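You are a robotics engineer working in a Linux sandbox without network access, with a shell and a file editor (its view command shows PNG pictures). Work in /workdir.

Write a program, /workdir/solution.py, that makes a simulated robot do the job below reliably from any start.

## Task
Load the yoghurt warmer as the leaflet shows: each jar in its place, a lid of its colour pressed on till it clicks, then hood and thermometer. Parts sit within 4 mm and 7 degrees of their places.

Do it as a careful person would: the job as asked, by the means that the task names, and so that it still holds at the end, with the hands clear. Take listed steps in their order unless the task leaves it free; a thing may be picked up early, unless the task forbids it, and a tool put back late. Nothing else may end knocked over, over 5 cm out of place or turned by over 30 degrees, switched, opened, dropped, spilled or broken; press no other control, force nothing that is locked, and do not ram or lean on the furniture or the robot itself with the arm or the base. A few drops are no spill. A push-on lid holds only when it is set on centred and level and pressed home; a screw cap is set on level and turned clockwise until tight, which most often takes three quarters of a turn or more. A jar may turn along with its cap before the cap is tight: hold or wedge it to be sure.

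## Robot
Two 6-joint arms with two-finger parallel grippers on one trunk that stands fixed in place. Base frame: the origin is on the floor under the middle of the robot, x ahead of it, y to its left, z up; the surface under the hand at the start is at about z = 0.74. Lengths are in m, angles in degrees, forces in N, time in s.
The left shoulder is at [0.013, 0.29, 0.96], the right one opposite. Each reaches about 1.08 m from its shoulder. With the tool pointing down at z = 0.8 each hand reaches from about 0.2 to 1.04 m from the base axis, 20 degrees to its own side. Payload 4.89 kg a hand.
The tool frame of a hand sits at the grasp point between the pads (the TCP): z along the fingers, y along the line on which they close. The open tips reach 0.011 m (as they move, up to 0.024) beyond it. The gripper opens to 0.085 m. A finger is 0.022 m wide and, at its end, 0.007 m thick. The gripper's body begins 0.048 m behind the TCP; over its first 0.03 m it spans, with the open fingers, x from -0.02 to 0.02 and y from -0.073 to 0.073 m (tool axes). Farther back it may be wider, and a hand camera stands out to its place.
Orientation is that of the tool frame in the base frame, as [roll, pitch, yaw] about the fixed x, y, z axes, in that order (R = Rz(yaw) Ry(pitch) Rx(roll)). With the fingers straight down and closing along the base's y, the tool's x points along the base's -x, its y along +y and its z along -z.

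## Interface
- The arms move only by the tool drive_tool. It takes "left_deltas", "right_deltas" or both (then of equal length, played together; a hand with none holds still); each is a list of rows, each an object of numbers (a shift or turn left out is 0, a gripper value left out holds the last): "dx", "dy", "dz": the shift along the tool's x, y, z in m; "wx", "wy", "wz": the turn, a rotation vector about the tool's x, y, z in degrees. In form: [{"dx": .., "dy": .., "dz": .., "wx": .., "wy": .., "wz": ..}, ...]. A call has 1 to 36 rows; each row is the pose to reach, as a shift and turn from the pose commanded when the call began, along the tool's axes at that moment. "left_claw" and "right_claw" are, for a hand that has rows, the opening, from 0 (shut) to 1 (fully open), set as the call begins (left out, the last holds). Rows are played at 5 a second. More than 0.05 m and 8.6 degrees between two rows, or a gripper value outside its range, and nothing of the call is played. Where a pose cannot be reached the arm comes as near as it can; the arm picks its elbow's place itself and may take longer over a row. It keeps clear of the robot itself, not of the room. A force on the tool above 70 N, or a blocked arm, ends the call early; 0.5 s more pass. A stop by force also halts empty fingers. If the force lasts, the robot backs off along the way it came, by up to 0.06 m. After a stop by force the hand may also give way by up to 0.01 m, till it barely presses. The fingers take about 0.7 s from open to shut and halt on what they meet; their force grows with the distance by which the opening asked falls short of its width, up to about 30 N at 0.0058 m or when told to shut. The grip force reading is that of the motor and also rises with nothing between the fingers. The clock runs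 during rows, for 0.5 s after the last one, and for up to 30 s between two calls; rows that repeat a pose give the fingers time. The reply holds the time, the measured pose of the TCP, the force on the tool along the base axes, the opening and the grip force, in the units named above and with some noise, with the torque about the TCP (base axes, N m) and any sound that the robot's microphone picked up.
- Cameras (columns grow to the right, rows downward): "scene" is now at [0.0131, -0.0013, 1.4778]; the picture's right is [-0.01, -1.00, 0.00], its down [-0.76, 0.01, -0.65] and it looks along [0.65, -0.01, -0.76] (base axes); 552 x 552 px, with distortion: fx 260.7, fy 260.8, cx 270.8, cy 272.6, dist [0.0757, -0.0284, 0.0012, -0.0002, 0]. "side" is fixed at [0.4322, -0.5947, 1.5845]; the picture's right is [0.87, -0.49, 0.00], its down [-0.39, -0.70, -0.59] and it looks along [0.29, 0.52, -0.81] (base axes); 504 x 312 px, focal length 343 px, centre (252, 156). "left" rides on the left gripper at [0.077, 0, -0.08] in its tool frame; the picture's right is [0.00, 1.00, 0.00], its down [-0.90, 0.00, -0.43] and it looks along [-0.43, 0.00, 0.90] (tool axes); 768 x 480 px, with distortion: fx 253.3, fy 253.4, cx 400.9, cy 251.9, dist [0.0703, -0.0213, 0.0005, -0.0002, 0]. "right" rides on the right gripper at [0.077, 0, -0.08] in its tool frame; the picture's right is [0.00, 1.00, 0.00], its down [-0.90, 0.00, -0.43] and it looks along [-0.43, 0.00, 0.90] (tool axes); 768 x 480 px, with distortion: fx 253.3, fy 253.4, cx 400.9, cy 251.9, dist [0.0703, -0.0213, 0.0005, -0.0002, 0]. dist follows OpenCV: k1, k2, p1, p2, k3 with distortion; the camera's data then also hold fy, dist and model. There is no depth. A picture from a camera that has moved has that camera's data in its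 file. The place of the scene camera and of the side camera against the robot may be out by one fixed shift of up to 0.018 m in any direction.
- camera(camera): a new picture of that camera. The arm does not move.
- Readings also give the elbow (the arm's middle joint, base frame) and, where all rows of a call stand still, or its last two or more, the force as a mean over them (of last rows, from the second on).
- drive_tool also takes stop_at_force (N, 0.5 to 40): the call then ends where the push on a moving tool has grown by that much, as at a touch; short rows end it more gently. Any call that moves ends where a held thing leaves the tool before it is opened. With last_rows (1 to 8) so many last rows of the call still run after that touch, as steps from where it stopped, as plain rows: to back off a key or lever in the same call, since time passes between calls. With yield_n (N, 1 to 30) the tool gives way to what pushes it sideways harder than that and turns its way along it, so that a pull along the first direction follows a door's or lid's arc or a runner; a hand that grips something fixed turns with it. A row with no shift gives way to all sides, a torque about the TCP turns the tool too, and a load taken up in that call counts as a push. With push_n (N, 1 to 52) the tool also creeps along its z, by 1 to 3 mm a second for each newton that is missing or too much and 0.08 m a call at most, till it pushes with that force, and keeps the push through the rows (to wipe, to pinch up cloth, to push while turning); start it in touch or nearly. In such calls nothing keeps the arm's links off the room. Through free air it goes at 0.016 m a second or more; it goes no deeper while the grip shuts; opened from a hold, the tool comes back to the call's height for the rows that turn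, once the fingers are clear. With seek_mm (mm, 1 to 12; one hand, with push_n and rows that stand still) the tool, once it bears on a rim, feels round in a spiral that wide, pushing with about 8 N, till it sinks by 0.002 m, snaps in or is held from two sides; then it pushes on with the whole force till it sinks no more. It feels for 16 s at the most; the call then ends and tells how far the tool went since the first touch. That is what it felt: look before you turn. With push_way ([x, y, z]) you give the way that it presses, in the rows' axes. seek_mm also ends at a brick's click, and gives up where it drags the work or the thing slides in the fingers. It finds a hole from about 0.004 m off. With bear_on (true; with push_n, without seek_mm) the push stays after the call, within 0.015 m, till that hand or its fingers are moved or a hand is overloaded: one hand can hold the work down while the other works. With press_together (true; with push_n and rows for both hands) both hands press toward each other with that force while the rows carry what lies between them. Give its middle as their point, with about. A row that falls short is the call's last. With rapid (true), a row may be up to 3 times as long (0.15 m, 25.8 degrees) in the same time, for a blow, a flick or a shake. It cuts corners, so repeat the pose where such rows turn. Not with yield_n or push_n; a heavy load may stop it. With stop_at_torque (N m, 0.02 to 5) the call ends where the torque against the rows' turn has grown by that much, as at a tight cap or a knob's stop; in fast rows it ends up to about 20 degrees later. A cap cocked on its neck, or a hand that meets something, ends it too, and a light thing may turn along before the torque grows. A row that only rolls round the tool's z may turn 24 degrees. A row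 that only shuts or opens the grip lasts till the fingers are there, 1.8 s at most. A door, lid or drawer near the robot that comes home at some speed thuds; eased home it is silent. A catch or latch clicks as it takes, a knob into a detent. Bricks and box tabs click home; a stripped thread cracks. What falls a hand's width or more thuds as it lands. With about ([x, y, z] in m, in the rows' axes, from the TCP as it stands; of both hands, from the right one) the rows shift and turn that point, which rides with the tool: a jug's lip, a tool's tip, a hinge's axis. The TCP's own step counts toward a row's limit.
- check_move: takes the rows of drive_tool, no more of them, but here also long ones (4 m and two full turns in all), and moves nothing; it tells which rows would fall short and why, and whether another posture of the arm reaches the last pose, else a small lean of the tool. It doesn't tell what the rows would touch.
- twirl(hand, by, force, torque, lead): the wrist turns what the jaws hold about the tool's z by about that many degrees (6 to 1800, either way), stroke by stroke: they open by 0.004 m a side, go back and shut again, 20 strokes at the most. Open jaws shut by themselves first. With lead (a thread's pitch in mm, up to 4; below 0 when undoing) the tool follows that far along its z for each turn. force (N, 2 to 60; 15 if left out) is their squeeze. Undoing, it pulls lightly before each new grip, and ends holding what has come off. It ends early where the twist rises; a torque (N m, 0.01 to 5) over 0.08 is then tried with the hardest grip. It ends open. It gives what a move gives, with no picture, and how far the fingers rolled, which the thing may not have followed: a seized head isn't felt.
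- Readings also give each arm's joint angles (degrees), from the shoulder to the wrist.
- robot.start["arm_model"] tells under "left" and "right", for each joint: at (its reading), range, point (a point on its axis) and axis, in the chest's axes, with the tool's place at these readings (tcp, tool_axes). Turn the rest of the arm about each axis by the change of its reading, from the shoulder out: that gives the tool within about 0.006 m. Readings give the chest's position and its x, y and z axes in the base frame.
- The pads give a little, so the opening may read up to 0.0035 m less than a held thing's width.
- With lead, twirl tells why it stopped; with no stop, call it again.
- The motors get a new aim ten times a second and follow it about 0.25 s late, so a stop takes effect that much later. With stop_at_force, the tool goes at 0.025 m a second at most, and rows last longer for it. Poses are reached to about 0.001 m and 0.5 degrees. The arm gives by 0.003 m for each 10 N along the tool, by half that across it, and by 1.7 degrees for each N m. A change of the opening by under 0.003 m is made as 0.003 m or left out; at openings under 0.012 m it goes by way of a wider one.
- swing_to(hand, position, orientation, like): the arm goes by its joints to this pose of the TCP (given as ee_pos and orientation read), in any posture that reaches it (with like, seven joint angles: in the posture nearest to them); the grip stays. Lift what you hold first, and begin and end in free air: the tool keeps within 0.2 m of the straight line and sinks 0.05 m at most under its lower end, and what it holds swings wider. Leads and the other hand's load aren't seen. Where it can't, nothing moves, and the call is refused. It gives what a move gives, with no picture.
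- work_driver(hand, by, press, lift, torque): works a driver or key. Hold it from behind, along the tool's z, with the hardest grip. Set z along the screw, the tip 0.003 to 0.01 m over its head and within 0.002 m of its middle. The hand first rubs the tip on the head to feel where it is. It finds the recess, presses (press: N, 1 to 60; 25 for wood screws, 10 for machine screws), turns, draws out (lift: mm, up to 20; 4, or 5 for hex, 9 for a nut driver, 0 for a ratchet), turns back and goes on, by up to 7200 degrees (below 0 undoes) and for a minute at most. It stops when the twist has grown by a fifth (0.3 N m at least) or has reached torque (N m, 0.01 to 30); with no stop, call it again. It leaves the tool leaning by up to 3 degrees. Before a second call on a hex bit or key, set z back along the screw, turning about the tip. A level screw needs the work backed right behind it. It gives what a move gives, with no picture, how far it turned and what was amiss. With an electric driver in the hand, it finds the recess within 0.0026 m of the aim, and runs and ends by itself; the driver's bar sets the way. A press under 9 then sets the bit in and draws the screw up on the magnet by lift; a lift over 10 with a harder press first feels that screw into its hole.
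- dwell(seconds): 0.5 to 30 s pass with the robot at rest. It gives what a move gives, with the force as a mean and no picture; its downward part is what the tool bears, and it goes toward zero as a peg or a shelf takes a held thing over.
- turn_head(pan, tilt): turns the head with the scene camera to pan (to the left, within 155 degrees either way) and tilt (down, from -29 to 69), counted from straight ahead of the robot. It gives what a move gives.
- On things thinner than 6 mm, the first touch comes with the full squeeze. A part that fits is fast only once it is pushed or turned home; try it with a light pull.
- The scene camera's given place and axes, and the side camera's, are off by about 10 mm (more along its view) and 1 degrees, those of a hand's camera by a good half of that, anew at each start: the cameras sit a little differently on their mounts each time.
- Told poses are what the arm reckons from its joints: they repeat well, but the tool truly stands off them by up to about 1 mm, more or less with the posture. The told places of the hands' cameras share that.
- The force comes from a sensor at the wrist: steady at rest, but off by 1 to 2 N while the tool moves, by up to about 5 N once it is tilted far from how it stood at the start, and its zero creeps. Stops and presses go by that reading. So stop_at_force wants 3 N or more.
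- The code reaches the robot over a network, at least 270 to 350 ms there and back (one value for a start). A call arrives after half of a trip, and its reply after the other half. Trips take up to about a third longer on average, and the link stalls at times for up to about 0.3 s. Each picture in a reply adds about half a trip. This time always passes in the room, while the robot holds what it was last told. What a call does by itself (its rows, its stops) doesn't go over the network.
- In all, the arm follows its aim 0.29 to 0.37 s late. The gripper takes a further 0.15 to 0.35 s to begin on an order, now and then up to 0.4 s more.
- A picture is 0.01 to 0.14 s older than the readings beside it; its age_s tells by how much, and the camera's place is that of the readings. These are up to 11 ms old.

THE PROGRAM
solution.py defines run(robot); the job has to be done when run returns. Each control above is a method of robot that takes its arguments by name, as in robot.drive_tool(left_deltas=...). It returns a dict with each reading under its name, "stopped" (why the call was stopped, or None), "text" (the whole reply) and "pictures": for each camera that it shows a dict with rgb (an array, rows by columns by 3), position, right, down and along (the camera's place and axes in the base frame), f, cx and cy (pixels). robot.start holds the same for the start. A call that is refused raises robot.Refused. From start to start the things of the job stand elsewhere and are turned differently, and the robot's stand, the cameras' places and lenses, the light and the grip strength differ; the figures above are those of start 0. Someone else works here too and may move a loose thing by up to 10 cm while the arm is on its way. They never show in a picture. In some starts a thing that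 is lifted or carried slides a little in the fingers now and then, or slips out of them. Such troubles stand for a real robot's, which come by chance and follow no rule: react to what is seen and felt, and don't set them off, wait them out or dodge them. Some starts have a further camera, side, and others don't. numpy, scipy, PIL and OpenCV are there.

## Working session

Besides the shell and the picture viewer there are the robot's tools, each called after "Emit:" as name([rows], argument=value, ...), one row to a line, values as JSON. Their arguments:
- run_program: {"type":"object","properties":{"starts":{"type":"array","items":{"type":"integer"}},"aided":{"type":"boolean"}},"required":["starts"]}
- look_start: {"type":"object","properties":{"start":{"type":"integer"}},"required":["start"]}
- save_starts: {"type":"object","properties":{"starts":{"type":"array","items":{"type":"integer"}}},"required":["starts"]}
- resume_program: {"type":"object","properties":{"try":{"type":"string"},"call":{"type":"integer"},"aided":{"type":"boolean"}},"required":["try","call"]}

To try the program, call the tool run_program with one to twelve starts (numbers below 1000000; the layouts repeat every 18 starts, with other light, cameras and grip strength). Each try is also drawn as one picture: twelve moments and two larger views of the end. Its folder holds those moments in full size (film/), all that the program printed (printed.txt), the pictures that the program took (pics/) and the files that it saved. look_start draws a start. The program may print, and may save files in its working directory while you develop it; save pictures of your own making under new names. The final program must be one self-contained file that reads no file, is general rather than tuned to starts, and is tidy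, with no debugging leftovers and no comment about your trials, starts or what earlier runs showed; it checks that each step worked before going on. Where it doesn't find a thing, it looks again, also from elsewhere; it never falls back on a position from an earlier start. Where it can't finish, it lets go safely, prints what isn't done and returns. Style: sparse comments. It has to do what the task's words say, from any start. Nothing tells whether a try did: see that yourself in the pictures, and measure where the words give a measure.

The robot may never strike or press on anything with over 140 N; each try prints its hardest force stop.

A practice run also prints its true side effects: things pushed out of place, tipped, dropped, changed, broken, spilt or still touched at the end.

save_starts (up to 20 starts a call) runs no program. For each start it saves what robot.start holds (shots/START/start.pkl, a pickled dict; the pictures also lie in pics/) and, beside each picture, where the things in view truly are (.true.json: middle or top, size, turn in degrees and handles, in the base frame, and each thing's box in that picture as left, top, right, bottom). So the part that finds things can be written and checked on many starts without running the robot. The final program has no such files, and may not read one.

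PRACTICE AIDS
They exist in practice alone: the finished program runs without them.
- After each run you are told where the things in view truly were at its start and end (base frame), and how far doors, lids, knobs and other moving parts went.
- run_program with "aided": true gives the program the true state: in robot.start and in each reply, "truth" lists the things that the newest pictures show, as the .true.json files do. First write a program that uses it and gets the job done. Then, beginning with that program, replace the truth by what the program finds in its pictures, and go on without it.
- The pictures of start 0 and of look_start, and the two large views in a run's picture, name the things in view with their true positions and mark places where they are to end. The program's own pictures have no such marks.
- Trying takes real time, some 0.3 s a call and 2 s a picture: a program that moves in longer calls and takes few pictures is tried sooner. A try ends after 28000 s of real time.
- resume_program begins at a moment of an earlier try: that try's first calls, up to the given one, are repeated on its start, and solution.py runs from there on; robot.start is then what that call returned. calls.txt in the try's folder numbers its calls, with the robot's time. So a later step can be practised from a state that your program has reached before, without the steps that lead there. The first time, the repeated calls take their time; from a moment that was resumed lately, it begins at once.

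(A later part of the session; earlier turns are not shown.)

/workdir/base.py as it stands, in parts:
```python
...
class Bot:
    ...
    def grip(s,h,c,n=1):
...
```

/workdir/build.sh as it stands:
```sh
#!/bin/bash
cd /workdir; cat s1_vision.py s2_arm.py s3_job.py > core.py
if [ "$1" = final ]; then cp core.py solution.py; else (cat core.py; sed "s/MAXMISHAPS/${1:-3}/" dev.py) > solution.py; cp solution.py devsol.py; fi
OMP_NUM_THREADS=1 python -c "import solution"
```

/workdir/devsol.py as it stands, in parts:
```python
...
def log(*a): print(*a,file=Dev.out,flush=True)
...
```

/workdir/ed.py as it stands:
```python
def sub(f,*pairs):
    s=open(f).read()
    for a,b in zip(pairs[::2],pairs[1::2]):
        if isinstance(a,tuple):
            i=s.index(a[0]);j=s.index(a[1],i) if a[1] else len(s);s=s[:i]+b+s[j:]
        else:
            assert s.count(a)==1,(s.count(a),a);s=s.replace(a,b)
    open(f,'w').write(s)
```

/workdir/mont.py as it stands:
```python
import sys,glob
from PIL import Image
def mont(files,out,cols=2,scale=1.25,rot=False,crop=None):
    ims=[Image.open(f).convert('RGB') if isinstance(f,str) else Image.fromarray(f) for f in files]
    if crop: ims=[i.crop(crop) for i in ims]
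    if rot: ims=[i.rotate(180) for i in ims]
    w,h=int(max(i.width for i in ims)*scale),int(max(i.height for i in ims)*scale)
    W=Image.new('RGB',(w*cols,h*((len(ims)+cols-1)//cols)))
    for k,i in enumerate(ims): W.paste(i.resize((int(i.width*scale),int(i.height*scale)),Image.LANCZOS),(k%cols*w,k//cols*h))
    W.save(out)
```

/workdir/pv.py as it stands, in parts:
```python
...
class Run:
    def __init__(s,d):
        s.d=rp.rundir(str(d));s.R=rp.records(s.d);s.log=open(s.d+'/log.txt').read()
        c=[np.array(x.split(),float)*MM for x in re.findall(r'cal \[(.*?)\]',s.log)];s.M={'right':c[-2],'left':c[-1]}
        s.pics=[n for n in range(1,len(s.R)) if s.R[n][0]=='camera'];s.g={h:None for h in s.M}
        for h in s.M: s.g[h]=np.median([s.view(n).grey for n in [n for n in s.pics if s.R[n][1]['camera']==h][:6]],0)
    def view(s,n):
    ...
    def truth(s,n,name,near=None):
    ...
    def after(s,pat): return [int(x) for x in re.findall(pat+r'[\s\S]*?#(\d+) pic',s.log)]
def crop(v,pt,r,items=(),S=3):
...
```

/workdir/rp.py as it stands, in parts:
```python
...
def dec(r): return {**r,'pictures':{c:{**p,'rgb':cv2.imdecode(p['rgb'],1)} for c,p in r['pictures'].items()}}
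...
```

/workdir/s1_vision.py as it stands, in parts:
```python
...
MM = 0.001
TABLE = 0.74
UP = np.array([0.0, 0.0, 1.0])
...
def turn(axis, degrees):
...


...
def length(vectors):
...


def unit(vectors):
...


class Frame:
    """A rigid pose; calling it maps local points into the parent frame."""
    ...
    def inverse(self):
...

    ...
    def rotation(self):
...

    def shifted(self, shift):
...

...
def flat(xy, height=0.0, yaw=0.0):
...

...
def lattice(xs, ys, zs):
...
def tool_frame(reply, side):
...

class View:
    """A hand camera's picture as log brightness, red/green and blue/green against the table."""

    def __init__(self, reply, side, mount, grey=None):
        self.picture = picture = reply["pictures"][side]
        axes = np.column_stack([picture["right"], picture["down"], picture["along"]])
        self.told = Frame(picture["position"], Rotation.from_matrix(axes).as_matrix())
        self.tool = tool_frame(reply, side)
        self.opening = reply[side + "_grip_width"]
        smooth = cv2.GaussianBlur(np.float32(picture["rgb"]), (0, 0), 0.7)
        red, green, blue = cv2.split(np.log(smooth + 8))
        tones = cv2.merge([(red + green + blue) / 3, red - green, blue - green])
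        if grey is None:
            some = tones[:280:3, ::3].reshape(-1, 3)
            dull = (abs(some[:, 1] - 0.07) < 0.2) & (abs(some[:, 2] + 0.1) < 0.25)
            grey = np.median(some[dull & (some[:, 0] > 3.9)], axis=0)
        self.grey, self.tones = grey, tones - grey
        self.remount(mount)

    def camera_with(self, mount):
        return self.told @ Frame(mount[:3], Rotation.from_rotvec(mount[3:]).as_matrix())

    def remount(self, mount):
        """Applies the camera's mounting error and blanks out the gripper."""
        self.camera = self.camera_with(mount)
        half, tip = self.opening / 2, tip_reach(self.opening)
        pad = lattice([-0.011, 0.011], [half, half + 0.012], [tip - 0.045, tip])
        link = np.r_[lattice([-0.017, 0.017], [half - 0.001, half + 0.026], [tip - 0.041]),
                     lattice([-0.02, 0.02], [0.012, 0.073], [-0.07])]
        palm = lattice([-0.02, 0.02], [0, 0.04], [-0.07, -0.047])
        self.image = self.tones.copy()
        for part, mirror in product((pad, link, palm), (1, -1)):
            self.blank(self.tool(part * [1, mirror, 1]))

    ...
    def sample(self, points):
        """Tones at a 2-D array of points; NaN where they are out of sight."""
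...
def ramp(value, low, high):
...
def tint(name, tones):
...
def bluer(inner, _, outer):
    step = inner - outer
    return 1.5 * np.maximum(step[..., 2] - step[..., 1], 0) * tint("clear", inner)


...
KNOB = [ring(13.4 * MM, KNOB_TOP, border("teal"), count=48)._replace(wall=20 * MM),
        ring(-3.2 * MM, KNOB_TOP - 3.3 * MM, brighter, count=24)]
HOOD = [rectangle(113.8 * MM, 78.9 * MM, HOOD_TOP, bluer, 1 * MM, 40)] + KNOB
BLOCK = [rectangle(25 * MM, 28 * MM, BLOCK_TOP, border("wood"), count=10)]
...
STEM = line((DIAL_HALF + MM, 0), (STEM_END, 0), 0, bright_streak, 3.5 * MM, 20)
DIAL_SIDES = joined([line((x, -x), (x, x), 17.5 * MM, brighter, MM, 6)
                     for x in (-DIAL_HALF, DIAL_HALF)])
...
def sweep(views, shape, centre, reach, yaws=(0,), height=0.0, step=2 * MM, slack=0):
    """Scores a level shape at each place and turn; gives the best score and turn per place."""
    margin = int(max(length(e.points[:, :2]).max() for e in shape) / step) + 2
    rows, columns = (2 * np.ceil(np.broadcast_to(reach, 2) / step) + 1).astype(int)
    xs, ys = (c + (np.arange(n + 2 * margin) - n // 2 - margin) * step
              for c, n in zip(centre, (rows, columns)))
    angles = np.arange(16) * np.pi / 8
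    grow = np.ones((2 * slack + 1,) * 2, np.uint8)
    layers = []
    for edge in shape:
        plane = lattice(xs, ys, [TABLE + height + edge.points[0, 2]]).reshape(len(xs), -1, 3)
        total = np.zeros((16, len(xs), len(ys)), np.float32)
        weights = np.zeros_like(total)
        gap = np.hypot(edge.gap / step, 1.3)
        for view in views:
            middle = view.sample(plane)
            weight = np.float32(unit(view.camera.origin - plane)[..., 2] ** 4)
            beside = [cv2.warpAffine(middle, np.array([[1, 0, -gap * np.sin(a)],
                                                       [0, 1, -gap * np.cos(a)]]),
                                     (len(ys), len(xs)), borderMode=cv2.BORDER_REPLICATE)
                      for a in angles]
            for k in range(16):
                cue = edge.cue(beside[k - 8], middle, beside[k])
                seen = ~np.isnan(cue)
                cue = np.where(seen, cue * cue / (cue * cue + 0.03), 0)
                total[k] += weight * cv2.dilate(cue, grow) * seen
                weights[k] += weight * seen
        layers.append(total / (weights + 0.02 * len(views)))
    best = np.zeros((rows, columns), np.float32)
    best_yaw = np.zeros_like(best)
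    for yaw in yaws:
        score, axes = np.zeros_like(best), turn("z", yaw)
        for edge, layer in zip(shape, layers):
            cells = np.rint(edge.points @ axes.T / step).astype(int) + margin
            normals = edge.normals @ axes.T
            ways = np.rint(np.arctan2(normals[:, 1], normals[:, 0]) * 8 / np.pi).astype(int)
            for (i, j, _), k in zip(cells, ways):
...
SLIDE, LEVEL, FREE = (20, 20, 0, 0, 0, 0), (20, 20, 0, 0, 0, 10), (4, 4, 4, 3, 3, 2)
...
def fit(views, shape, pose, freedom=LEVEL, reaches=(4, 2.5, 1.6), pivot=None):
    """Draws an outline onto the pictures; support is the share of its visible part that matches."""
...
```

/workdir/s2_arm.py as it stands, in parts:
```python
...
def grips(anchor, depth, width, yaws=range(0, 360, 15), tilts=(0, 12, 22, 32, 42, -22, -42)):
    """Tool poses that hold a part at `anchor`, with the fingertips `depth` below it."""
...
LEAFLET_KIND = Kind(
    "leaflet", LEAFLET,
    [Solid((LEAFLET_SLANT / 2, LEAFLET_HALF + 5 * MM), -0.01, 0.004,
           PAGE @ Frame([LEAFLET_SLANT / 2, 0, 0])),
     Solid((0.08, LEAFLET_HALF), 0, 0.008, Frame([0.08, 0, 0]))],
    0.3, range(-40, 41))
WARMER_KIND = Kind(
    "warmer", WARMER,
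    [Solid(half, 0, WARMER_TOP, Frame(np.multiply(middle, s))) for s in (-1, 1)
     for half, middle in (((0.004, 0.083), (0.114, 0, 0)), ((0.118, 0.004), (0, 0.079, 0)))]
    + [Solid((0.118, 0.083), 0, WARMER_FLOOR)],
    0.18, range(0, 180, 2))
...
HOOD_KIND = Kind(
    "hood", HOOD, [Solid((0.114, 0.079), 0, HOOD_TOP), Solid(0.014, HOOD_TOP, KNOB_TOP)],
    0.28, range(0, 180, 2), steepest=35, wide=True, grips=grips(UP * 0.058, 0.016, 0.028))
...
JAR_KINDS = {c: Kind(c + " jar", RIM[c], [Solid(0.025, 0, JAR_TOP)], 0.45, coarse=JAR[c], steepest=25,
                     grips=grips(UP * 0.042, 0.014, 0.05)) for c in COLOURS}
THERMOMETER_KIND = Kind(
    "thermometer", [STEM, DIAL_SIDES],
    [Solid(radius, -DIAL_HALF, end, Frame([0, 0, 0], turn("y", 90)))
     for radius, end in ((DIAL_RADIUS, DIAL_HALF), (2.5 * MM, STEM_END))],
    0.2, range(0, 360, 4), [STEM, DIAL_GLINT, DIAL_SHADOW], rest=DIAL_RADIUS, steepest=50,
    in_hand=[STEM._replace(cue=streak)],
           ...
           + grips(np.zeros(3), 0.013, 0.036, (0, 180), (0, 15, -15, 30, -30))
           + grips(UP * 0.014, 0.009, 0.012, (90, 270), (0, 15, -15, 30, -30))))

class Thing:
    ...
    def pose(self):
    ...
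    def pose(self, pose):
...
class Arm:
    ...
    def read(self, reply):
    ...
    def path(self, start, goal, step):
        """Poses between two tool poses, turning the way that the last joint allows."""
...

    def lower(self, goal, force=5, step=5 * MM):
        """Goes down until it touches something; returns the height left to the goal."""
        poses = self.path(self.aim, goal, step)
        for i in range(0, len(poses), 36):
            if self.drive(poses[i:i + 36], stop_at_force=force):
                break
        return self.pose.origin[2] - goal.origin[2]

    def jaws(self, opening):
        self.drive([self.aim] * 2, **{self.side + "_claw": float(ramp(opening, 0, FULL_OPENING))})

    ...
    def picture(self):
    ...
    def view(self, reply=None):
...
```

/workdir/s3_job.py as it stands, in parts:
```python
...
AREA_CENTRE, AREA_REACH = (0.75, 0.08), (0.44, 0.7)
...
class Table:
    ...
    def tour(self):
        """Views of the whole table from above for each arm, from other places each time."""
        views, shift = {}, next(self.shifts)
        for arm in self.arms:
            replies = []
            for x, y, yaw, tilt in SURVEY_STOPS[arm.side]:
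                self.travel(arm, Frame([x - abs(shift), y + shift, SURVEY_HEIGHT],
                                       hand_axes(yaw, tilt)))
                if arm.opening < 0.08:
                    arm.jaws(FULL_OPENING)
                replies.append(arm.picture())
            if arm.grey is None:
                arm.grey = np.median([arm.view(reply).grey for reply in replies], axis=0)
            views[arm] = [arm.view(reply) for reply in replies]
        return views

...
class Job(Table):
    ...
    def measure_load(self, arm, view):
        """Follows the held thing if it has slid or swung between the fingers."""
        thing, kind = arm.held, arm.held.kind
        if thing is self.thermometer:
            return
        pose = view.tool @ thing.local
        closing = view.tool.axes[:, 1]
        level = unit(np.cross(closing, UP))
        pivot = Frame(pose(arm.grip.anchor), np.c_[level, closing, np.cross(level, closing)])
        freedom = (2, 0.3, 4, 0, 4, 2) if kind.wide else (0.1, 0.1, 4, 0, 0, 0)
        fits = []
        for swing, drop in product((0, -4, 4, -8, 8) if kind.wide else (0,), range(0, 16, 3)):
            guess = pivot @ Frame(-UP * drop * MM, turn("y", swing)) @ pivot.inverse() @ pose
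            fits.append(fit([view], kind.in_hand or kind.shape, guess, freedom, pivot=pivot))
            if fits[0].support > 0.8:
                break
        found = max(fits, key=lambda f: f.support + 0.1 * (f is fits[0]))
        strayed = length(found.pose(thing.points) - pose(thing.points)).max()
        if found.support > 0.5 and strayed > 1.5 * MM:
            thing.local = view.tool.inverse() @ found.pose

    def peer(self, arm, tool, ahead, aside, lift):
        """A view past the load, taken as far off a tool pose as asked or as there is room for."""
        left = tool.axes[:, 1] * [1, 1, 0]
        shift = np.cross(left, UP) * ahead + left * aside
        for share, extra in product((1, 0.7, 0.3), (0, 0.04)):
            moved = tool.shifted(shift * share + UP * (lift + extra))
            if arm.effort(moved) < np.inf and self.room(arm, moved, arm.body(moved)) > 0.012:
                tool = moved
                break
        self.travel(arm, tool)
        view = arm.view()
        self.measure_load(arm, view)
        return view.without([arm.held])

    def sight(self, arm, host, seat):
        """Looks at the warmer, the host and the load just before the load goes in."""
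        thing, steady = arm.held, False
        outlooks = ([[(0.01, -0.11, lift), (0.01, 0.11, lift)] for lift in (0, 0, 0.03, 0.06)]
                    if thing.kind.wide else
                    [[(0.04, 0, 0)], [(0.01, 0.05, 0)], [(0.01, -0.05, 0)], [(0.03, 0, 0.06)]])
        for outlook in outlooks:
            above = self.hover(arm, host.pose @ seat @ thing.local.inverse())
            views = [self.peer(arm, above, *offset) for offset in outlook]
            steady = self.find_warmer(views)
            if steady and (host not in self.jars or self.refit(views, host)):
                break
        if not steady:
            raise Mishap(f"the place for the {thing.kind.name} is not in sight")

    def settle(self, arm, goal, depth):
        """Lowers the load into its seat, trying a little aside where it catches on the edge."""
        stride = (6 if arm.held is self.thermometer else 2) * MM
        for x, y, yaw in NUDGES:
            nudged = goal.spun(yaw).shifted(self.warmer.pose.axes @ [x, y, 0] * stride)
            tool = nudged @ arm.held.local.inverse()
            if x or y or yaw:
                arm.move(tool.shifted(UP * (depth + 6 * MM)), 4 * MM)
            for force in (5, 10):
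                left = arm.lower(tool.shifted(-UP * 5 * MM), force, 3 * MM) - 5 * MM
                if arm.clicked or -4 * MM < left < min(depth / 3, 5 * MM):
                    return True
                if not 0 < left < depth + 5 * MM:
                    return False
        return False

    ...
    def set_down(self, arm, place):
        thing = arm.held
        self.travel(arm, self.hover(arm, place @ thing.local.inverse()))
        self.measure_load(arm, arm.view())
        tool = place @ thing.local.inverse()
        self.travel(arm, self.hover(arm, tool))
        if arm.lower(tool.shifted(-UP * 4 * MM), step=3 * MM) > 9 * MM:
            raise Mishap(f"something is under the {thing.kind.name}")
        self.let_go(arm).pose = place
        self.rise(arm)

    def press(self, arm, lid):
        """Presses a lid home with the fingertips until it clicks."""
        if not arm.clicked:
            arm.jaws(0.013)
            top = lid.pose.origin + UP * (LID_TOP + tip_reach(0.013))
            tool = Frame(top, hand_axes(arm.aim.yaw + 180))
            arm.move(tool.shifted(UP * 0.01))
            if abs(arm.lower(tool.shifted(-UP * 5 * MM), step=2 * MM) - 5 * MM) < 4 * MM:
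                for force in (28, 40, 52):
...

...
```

```bash
cd /workdir && python - <<'E'
from ed import sub
sub('s1_vision.py',
('        smooth = cv2.GaussianBlur','    def camera_with'),'''        self.grey = grey
        self.remount(mount)

''',
'def __init__(self, reply, side, mount, grey=None):','def __init__(self, reply, side, mount, grey):',
'self.image = self.tones.copy()','self.image = log_tones(self.picture) - self.grey',
'''class View:
    """A hand camera's picture as log brightness, red/green and blue/green against the table."""
''','''def log_tones(picture):
    """Log brightness, red against green, blue against green."""
    smooth = cv2.GaussianBlur(np.float32(picture["rgb"]), (0, 0), 0.7)
    red, green, blue = cv2.split(np.log(smooth + 8))
    return cv2.merge([(red + green + blue) / 3, red - green, blue - green])


def table_grey(picture):
    some = log_tones(picture)[:280:3, ::3].reshape(-1, 3)
    dull = (abs(some[:, 1] - 0.07) < 0.2) & (abs(some[:, 2] + 0.1) < 0.25)
    return np.median(some[dull & (some[:, 0] > 3.9)], axis=0)


class View:
    """A hand camera's picture, in tones relative to the table's grey."""
''',
'return 1.5 * np.maximum(step[..., 2] - step[..., 1], 0) * tint("clear", inner)',
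'''return (1.5 * np.maximum(step[..., 2] - step[..., 1], 0) * tint("clear", inner)
            * ramp(step[..., 0], -0.6, -0.35))''')
sub('s3_job.py','''np.median([arm.view(reply).grey for reply in replies], axis=0)''','''np.median([table_grey(r["pictures"][arm.side]) for r in replies], axis=0)''')
sub('s2_arm.py','0.009, 0.012, (90, 270)','0.009, 0.015, (90, 270)')
sub('pv.py',"s.view(n).grey for","table_grey(rp.dec(s.R[n][2])['pictures'][h]) for")
E
./build.sh 5; cat > t16.py <<'E'
from pv import *
import resource,time
rss=lambda:resource.getrusage(0).ru_maxrss//1000
print(rss());R=Run(11);V=[R.view(n) for n in R.pics];print(rss())
for k in (LEAFLET_KIND,WARMER_KIND,HOOD_KIND,JAR_KINDS['white'],THERMOMETER_KIND):
    t=time.time();sl=k is LEAFLET_KIND;sweep(V[:12],k.coarse or k.shape,AREA_CENTRE,AREA_REACH,k.yaws,k.rest,2.4*MM,0);print(k.name,rss(),'%.1f'%(time.time()-t))
E
OMP_NUM_THREADS=1 python t16.py; cat > t17.py <<'E'
from pv import *
for st in (7,8,9,10,12,13,14):
    R=Run(st);n=R.after(r'INSERT \w+ hood')[0];n0=R.after(r'PICK \w+ hood')[0];h=R.R[n][1]['camera']
    v0=R.view(n0);P=fit([v0],HOOD,R.truth(n0,'hood')[0],LEVEL).pose
    L=tool_frame(R.R[n0+4][2],h).inverse()@P;L=L.shifted([0,-L([0,0,.058])[1],0])
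    for n in (n,n+2):
        v=R.view(n);P=v.tool@L;pv=Frame(P([0,0,.058]),turn('z',v.tool.yaw));o=[]
        for sh,fr in ((HOOD,(2,.3,4,0,4,2)),(HOOD,(2,.5,4,1,4,2)),(KNOB,(.1,.5,4,0,0,0))):
            f=fit([v],sh,P,fr,pivot=pv);o.append('s%.2f %s %s'%(f.support,(f.pose.origin-P.origin)@pv.axes*1e3,(f.pose@P.inverse()).rotation@pv.axes if sh is HOOD else ''))
        print(st,n,'true',(R.truth(n,'hood')[0].origin-P.origin)@pv.axes*1e3,*o)
E
OMP_NUM_THREADS=1 python t17.py | sed 's/  */ /g'
```

```text
96
225
leaflet 585 7.8
warmer 585 1.7
hood 585 4.4
white jar 585 1.4
thermometer 585 2.7
7 285 true [0.2 0. 0.4] s0.64 [0.8 0.1 0.9] [-0. 0.4 0.8] s0.65 [0.9 0. 0.9] [0.2 0.4 0.8] s0.74 [ 0. -0.1 -0.6] 
7 287 true [-0.2 -0. -0.5] s0.52 [ 1.4 -0. -0.3] [ 0. -1.4 -0.3] s0.53 [ 1.2 -0.1 -0.2] [-0.2 -1.1 -0.3] s0.78 [ 0. 0.1 -0.6] 
8 291 true [ 0. -0.4 -0.6] s0.63 [ 1.1 -0.2 -0.4] [ 0. -1.3 0.5] s0.70 [ 1. -0.2 -0.5] [-0.3 -1.2 0.6] s0.74 [ 0. 0. -0.1] 
8 293 true [ 0.2 0.1 -0.2] s0.55 [ 1.1 0.3 -0.7] [ 0. -0.7 -0.6] s0.58 [ 1.1 0.5 -0.5] [ 0.2 -0.5 -0.6] s0.74 [-0. 0.4 -1.5] 
9 376 true [ 0.2 0. -0.3] s0.59 [0.5 0. 0. ] [ 0. -0.8 0.1] s0.62 [ 0.3 0.1 -0.2] [ 0.1 -0.5 0.1] s0.72 [0. 0. 0.2] 
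9 378 true [-0.1 0.4 -0.2] s0.54 [ 1.2 0.3 -0.1] [ 0. -1.1 -0.1] s0.64 [ 0.5 -0. 0.5] [-0.4 0. -0. ] s0.75 [ 0. 0.5 -0.6] 
10 425 true [-0.1 0.3 0.5] s0.54 [0.7 0.1 0.7] [0. 0.5 0.9] s0.62 [0.6 0.3 0.1] [ 0.4 -0. 0.3] s0.48 [ 0. -0.2 -0.1] 
10 427 true [-0. -0.4 0.3] s0.55 [ 0.4 -0.1 1. ] [-0. 0. -0.3] s0.50 [0.9 0.1 0.7] [ 0.2 -0.7 -0.4] s0.68 [ 0. -0.1 0.5] 
12 413 true [ 0.4 0.5 -0. ] s0.66 [ 1.8 -0.3 1. ] [ 0. -1.1 0.7] s0.67 [ 1.6 -0.5 0.4] [-0.3 -1. 0.8] s0.74 [ 0. -0.2 0.2] 
12 415 true [-0.4 1.5 0.4] s0.63 [1.3 0.1 0.4] [-0. -0.8 -0.6] s0.64 [1.4 0. 0.5] [ 0.2 -0.9 -0.6] s0.48 [ 0. -0.2 0.1] 
13 305 true [ 0.5 0.2 -0.1] s0.58 [ 2.4 -0.6 0.3] [-0. -1.5 0.7] s0.64 [ 2.2 -0.8 0.3] [-0.2 -1.3 0.8] s0.80 [ 0. -0.3 -1.2] 
13 307 true [ 1. 1. -0.5] s0.56 [ 1.1 -0. 0.3] [-0. -0.1 -0.8] s0.58 [1.2 0. 0.3] [ 0.1 -0.3 -0.8] s0.78 [ 0. 0.1 -0.7] 
14 337 true [ 0.1 -0.5 0.7] s0.61 [ 0.9 -0. -0.3] [-0. -0.9 0.4] s0.66 [ 0.6 0. -0.3] [ 0.2 -0.5 0.4] s0.62 [ 0. -0.2 -0.4] 
14 339 true [-0.4 0.1 0. ] s0.65 [ 1.3 0.1 -0.6] [ 0. -1.2 -0.6] s0.62 [ 1.6 0.3 -0.5] [ 0.2 -1.5 -0.6] s0.68 [ 0. 0.1 -0.9] 
```

```bash
cd /workdir && cat > t14.py <<'E'
from pv import *
R=Run(13);ims=[]
print(re.findall(r'examine_thermometer.*',R.log)[-1],re.findall(r'block \[.*?\]',R.log))
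for n in R.pics[-2:]:
    v=R.view(n);ims.append(crop(v,[.5,.21,.76],150,[(BLOCK,flat((.524,.238))),([STEM,DIAL_SIDES],flat((.497,.190),.018,110))],2))
mont(ims,'v/a.png',cols=2,scale=1,rot=True)
E
OMP_NUM_THREADS=1 python t14.py
```

```text
examine_thermometer [497.1 190.2 758. ] y110.6  ['block [524 238   0]', 'block [524 238   0]', 'block [524 238   0]', 'block [524 238   0]', 'block [524 238   0]', 'block [524 238   0]']
```

View /workdir/v/a.png

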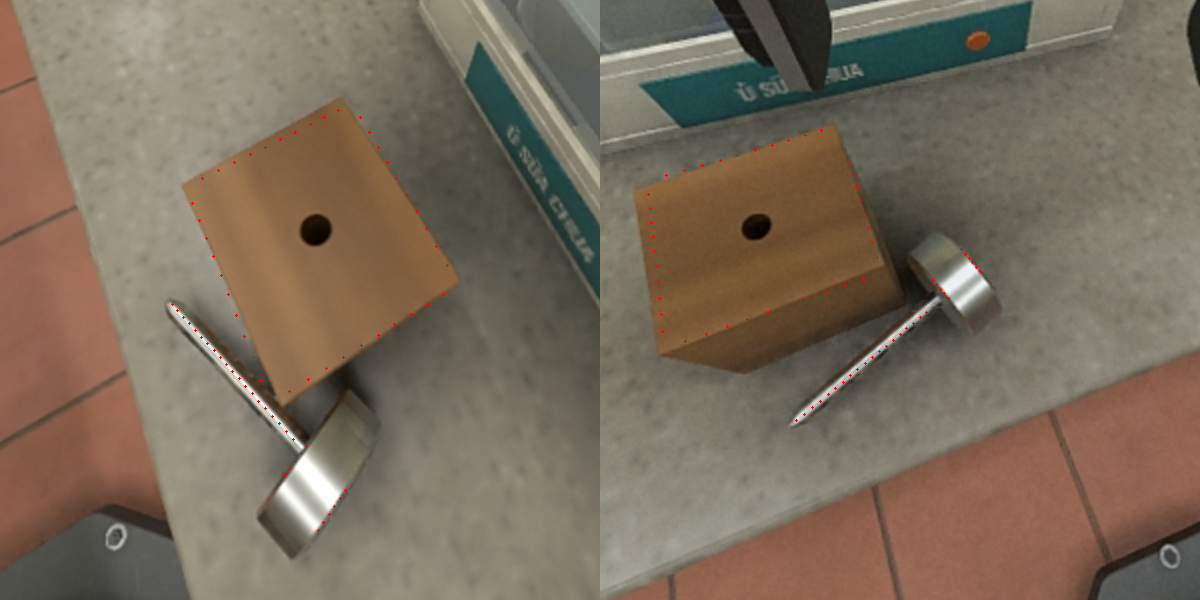

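```bash
cd /workdir && python - <<'E'
from ed import sub
sub('s1_vision.py',
('        plane = lattice(xs, ys','        layers.append'),'''        plane = lattice(xs, ys, [TABLE + height + edge.points[0, 2]]).reshape(len(xs), -1, 3)
        total = np.zeros((16, len(xs), len(ys)), np.float32)
        weights = np.zeros_like(total)
        gap = np.hypot(edge.gap / step, 1.3)
        for view in views:
            middle = np.concatenate([view.sample(strip) for strip in np.array_split(plane, 8)])
            weight = np.float32(unit(view.camera.origin - plane)[..., 2] ** 4)
            for k, angle in enumerate(np.arange(8) * np.pi / 8):
                sides = [cv2.warpAffine(middle, np.array([[1, 0, s * np.sin(angle)],
                                                          [0, 1, s * np.cos(angle)]]),
                                        (len(ys), len(xs)), borderMode=cv2.BORDER_REPLICATE)
                         for s in (gap, -gap)]
                for way, (inner, outer) in ((k, sides), (k + 8, sides[::-1])):
                    cue = edge.cue(inner, middle, outer)
                    seen = ~np.isnan(cue)
                    cue = np.where(seen, cue * cue / (cue * cue + 0.03), 0)
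                    total[way] += weight * cv2.dilate(cue, grow) * seen
                    weights[way] += weight * seen
''','    angles = np.arange(16) * np.pi / 8\n','')
sub('s2_arm.py','''           + grips(UP * 0.014, 0.009, 0.015, (90, 270), (0, 15, -15, 30, -30))))''',
'''           + [grip for aside in (0, -0.009, 0.009) for grip in
              grips(np.array([0, aside, 0.014]), 0.009, 0.015, (90, 270), (0, 15, -15, 30, -30))]))''')
sub('s3_job.py',
('        strayed = length','    def peer'),'''        if found.support < 0.5:
            return
        sunk = pose.shifted(UP * (found.pose(arm.grip.anchor) - pivot.origin))
        if length(found.pose(thing.points) - sunk(thing.points)).max() > 4 * MM:
            thing.local = view.tool.inverse() @ found.pose
        elif length(sunk.origin - pose.origin) > 1.5 * MM:
            thing.local = view.tool.inverse() @ sunk

''',
'[(0.01, -0.11, lift), (0.01, 0.11, lift)]','[(-0.02, -0.11, lift), (-0.02, 0.11, lift)]')
E
./build.sh 5; OMP_NUM_THREADS=1 python t16.py | tr '\n' ' '; for s in 9 10 12; do grep -B3 "MISHAP.*slipped" runs/012_start$s/log.txt | grep -v "^--\|fit s\|find_w" | sed "s/  */ /g; s/stopped in //; s/ hand)': 'the held.*//; s/cpu.*//" | cut -c1-130; done; echo; for s in 7 8 9 10 12 13 14; do awk -v s=$s '/^(INSERT|SET_DOWN)/{n=$3" "$4} /^  load/{print s,n,$0}' runs/012_start$s/log.txt; done | grep -v hood | grep "MOVED\|s0.[0-6]\|tilt [2-9]$" | sed 's/  */ /g' | cut -c1-140 | head -30
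```

```text
96 225 leaflet 493 8.1 warmer 493 1.7 hood 493 4.4 white jar 493 1.4 thermometer 493 2.4  #116 t290 r [ 494. -395.2 49.2] F [ 0.3 -0.2 -0.1] w74.4 {'force': 5} 
 #117 t292 r [ 494. -395.1 49.4] F [0.2 0.1 0.4] w50.0 {'_claw': 0.45} 
 #118 t295 r [ 494.1 -394.8 135.6] F [ 0.1 -0.6 -0.3] w38.4 {'row 8 (right
MISHAP the green jar slipped out of the fingers
 #178 t429 r [ 783.5 -130.7 48.9] F [-0.4 -0.1 0.3] w74.0 {'force': 5} 
 #179 t431 r [ 783.5 -130.7 49. ] F [-0.4 -0.7 1. ] w49.2 {'_claw': 0.45} 
 #180 t433 r [ 783.9 -130.7 136.5] F [-0.4 -0.2 -0.4] w38.0 {'row 9 (right
MISHAP the white jar slipped out of the fingers
 #146 t352 r [ 987. -101. 51.5] F [0.5 0.6 1.3] w74.2 {'force': 5} 
 #147 t355 r [ 987. -101. 51.7] F [0.7 0.5 1.5] w49.9 {'_claw': 0.45} 
 #148 t357 r [ 987.1 -100.9 126. ] F [0.3 0.5 0.8] w38.4 {'row 7 (right
MISHAP the white jar slipped out of the fingers
 #278~ t652 l [ 630.4 -113.3 114.1] F [-0.4 0.6 -0.8] w53.8 
INSERT left white lid on white jar [ 0. 0. 50.] y30.0 
 #279 t653 l [679. -32.4 113.9] F [-0.1 0.5 0.1] w42.2 {'row 4 (left
MISHAP the white lid slipped out of the fingers
 #340 t779 l [617.9 69.3 22.3] F [-0.3 0.5 0.1] w78.4 {'force': 5} 
 #341 t781 l [617.9 69.3 22.5] F [-0.5 0.7 0.6] w53.8 {'_claw': 0.49} 
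 #342 t783 l [616.9 69.1 114.8] F [-0.8 0.7 0.4] w42.2 {'row 9 (left
MISHAP the purple lid slipped out of the fingers
 #51 t129 l [859.6 542.9 49.8] F [ 0. -0.1 0.3] w38.7 {'force': 5} 
 #52 t131 l [859.5 542.9 49.8] F [ 0. -0.1 0.2] w13.9 {'_claw': 0.04} 
 #53 t132 l [859.9 542.6 106. ] F [-0.1 -0.1 -0.1] w1.9 {'row 5 (left
MISHAP the rack slipped out of the fingers
 #172~ t399 r [926.6 -97.2 141.7] F [-0.1 0.3 -0.6] w49.6 
SET_DOWN right [810. -10. 740.] y0.0 
 #173 t402 r [809.8 -10.4 141.7] F [0.1 0.1 0.9] w38.1 {'heard': 'thud', 'row 7 (right
MISHAP the white jar slipped out of the fingers

7 white lid load s0.95/0.95 [-0. 0. 7.] [0. 0. 0.] MOVED err [-0.6 0.1 0.3] yaw 0.0 tilt 1
8 white lid load s0.67/0.73 [ 0. -0. 0.2] [-0. 0. -0.] err [-0.9 0.2 -1. ] yaw 0.0 tilt 0
8 white lid load s0.69/0.69 [ 0. -0. 1.] [0. 0. 0.] err [-1. -0.1 -1.1] yaw 0.0 tilt 0
10 green jar load s0.80/0.80 [ 0. -0. -2.5] [-0. -0. -0.] MOVED err [-0.6 0.5 -0.5] yaw 0.0 tilt 0
10 purple jar load s0.64/0.64 [-0. 0. -0.2] [ 0. 0. -0.] err [ 0.6 -0.7 -0. ] yaw 0.0 tilt 0
10 purple jar load s0.48/0.48 [ 0. 0. -0.3] [-0. -0. 0.] err [ 0.5 -0.5 -0.3] yaw 0.0 tilt 0
10 [660. -10. load s0.61/0.61 [-0. 0. -0.] [0. 0. 0.] err [ 0. 0.3 -0.3] yaw 0.0 tilt 0
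12 [810. -10. load s0.00/0.00 [ 0. -0. -0.] [-0. 0. 0.] err [-0.9 0.1 -0.8] yaw 0.0 tilt 0
12 thermometer on load err [-3.6 0.4 1.2] yaw 21.2 tilt 2
```

```bash
cd /workdir && cat > st.py <<'E'
"""st.py BATCH : per run, the inserts that needed more than 2 descents / several looks, mishaps, click forces"""
import sys,glob,re
for d in sorted(glob.glob(f'runs/{sys.argv[1]}_start*'),key=lambda d:int(d.split('start')[1])):
    L=open(d+'/log.txt').read();o=[]
    for b in re.split(r'\n(?=[A-Z_]{5,} ?)',L):
        if b.startswith('INSERT'):
            k=b.count("'force'");p=b.count(' pic ');n=re.search(r'#(\d+)',b);name=b.split(' on ')[0].split(' ',2)[2]
            if k>2 or p>1+(name in('rack','hood')): o.append(f'{name}#{n and n[1]}:d{k}p{p}')
        if b.startswith('MISHAP'):
            n=re.search(r'#(\d+)',b);o.append('!'+b.split('\n')[0][7:].replace('the ','')[:24]+f'#{n and n[1]}')
    print(d.split('start')[1],'push',[L.count(f"'ush_n': {f}") for f in (28,40,52)],'relay',L.count('\nSET_DOWN'),'; '.join(o))
E
python st.py 012; grep -n "s0.95/0.95 \[-0.  0.  7" -B14 -A12 runs/012_start7/log.txt | grep -v "~\|find_w" | sed 's/  */ /g' | cut -c1-150
```

```text
7 push [6, 0, 0] relay 1 hood#284:d36p4; !hood does not sit in its#None; hood#401:d7p2
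8 push [6, 0, 0] relay 0 !hood does not sit in its#None
9 push [6, 0, 0] relay 0 !green jar slipped out of#None; !white jar slipped out of#None; hood#375:d40p4; !hood does not sit in its#None
10 push [6, 0, 0] relay 1 !white jar slipped out of#None; !white lid slipped out of#None; !purple lid slipped out o#None; hood#424:d5p2; !fingers missed thermomet#None; !fingers missed thermomet#None; !fingers missed thermomet#None
11 push [0, 0, 0] relay 0 
12 push [6, 0, 0] relay 5 !rack slipped out of fing#None; !white jar slipped out of#None; hood#412:d6p2
13 push [6, 0, 0] relay 1 hood#304:d23p4; !no hand can take thermom#None; !no hand can take thermom#None; !no hand can take thermom#None; !no hand can take thermom#None; !no hand can take thermom#None; !no hand can take thermom#None
14 push [6, 0, 0] relay 0 !fingers missed white lid#None; white lid#267:d6p1; hood#336:d14p2; !hood does not sit in its#None; !fingers missed thermomet#None; !fingers missed thermomet#None; !fingers missed thermomet#None; !fingers missed thermomet#None
491-PICK right white lid grip(w54 lean0) cpu57
492- #256 t594 r [642.5 88.6 142. ] F [0.1 0.2 0.2] w85.1 {'_claw': 1.0} 
494- #258 pic right
496- fit s0.97 v1.00 [0.1 0.5 0. ] [0. 0. 0.]
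498- #260 t600 r [506.7 18.8 108.7] F [-0.2 0. -0.1] w78.5 {'_claw': 0.91} 
499- #261 t605 r [506.1 18.7 22.6] F [-0.5 -0.1 0. ] w78.5 {'force': 5} 
500- #262 t607 r [506.1 18.7 22.7] F [-0.4 0.1 0.5] w53.3 {'_claw': 0.49} 
502-INSERT right white lid on white jar [ 0. 0. 50.] y-60.0 cpu57
504- #265 pic right
505: load s0.95/0.95 [-0. 0. 7.] [0. 0. 0.] MOVED err [-0.6 0.1 0.3] yaw 0.0 tilt 1
507- fit s1.00 v0.36 [-0.1 0.2 0. ] [ 0. 0. -0.]
508- fit s0.31 v0.10 [-0.1 0.1 0. ] [0. 0. 0.]
509- refit False rack [ 0. 0.1 10. ] y179.8 err [ 0.1 -0.3 -0. ] yaw 0.2 tilt 0
511- fit s0.90 v1.00 [ 1. -0.1 0. ] [ 0. 0. -0.]
512- refit True white jar [72.9 36.8 0. ] y-60.0 err [-0.7 -0.3 -0.1] yaw 0.0 tilt 0
514- #267 t618 r [633.4 159.6 76.4] F [-0.3 -0.4 0.6] w53.3 {'force': 5} touch
515- #268 t620 r [633.4 159.6 76.3] F [-0.2 0. -0.3] w59.9 {'_claw': 0.7} 
517-PRESS right white lid cpu57
```

```bash
cd /workdir && python - <<'E'
from ed import sub
sub('s3_job.py',
('        closing = view.tool.axes','    def peer'),'''        pivot = Frame(pose(arm.grip.anchor), view.tool.axes)
        freedom = (2, 0.3, 4, 0, 4, 2) if kind.wide else (0.1, 0.1, 4, 0, 0, 0)
        fits = []
        for swing, slide in product((0, -5, 5) if kind.wide else (0,), (0, -3, 3, -6, 6, -9, 9, 12)):
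            guess = pivot @ Frame(UP * slide * MM, turn("y", swing)) @ pivot.inverse() @ pose
            fits.append(fit([view], kind.in_hand or kind.shape, guess, freedom, pivot=pivot))
            if fits[0].support > 0.8:
                break
        found = max(fits, key=lambda f: f.support + 0.1 * (f is fits[0]))
        if found.support < 0.45:
            return
        slide = pivot.inverse()(found.pose(arm.grip.anchor))[2]
        slid = thing.local.shifted(UP * slide)
        swung = view.tool.inverse() @ found.pose
        if length(swung(thing.points) - slid(thing.points)).max() > 4 * MM:
            thing.local = swung
        elif abs(slide) > 1.5 * MM:
            thing.local = slid

''',
'''arm.lower(tool.shifted(-UP * 5 * MM), force, 3 * MM) - 5 * MM
                if arm.clicked or -4 * MM < left < min(depth / 3, 5 * MM):''','''arm.feel(tool, force)
                if arm.clicked or -8 * MM < left < min(depth / 3, 8 * MM):''',
'if arm.lower(tool.shifted(-UP * 4 * MM), step=3 * MM) > 9 * MM:','if arm.feel(tool) > 8 * MM:',
'if abs(arm.lower(tool.shifted(-UP * 5 * MM), step=2 * MM) - 5 * MM) < 4 * MM:','if abs(arm.feel(tool)) < 4 * MM:')
sub('s2_arm.py',
('    def lower','        for i in range(0, len(poses), 36)'),'''    def lower(self, goal, force=5, step=5 * MM, beyond=0.0):
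        """Goes down until it touches something; returns the height left to the goal."""
        poses = self.path(self.aim, goal.shifted(-UP * beyond), step)
''',
'    def jaws','''    def feel(self, goal, force=5):
        return self.lower(goal, force, 2.5 * MM, 10 * MM)

    def jaws''')
E
./build.sh 7
```

```text
(no output)
```

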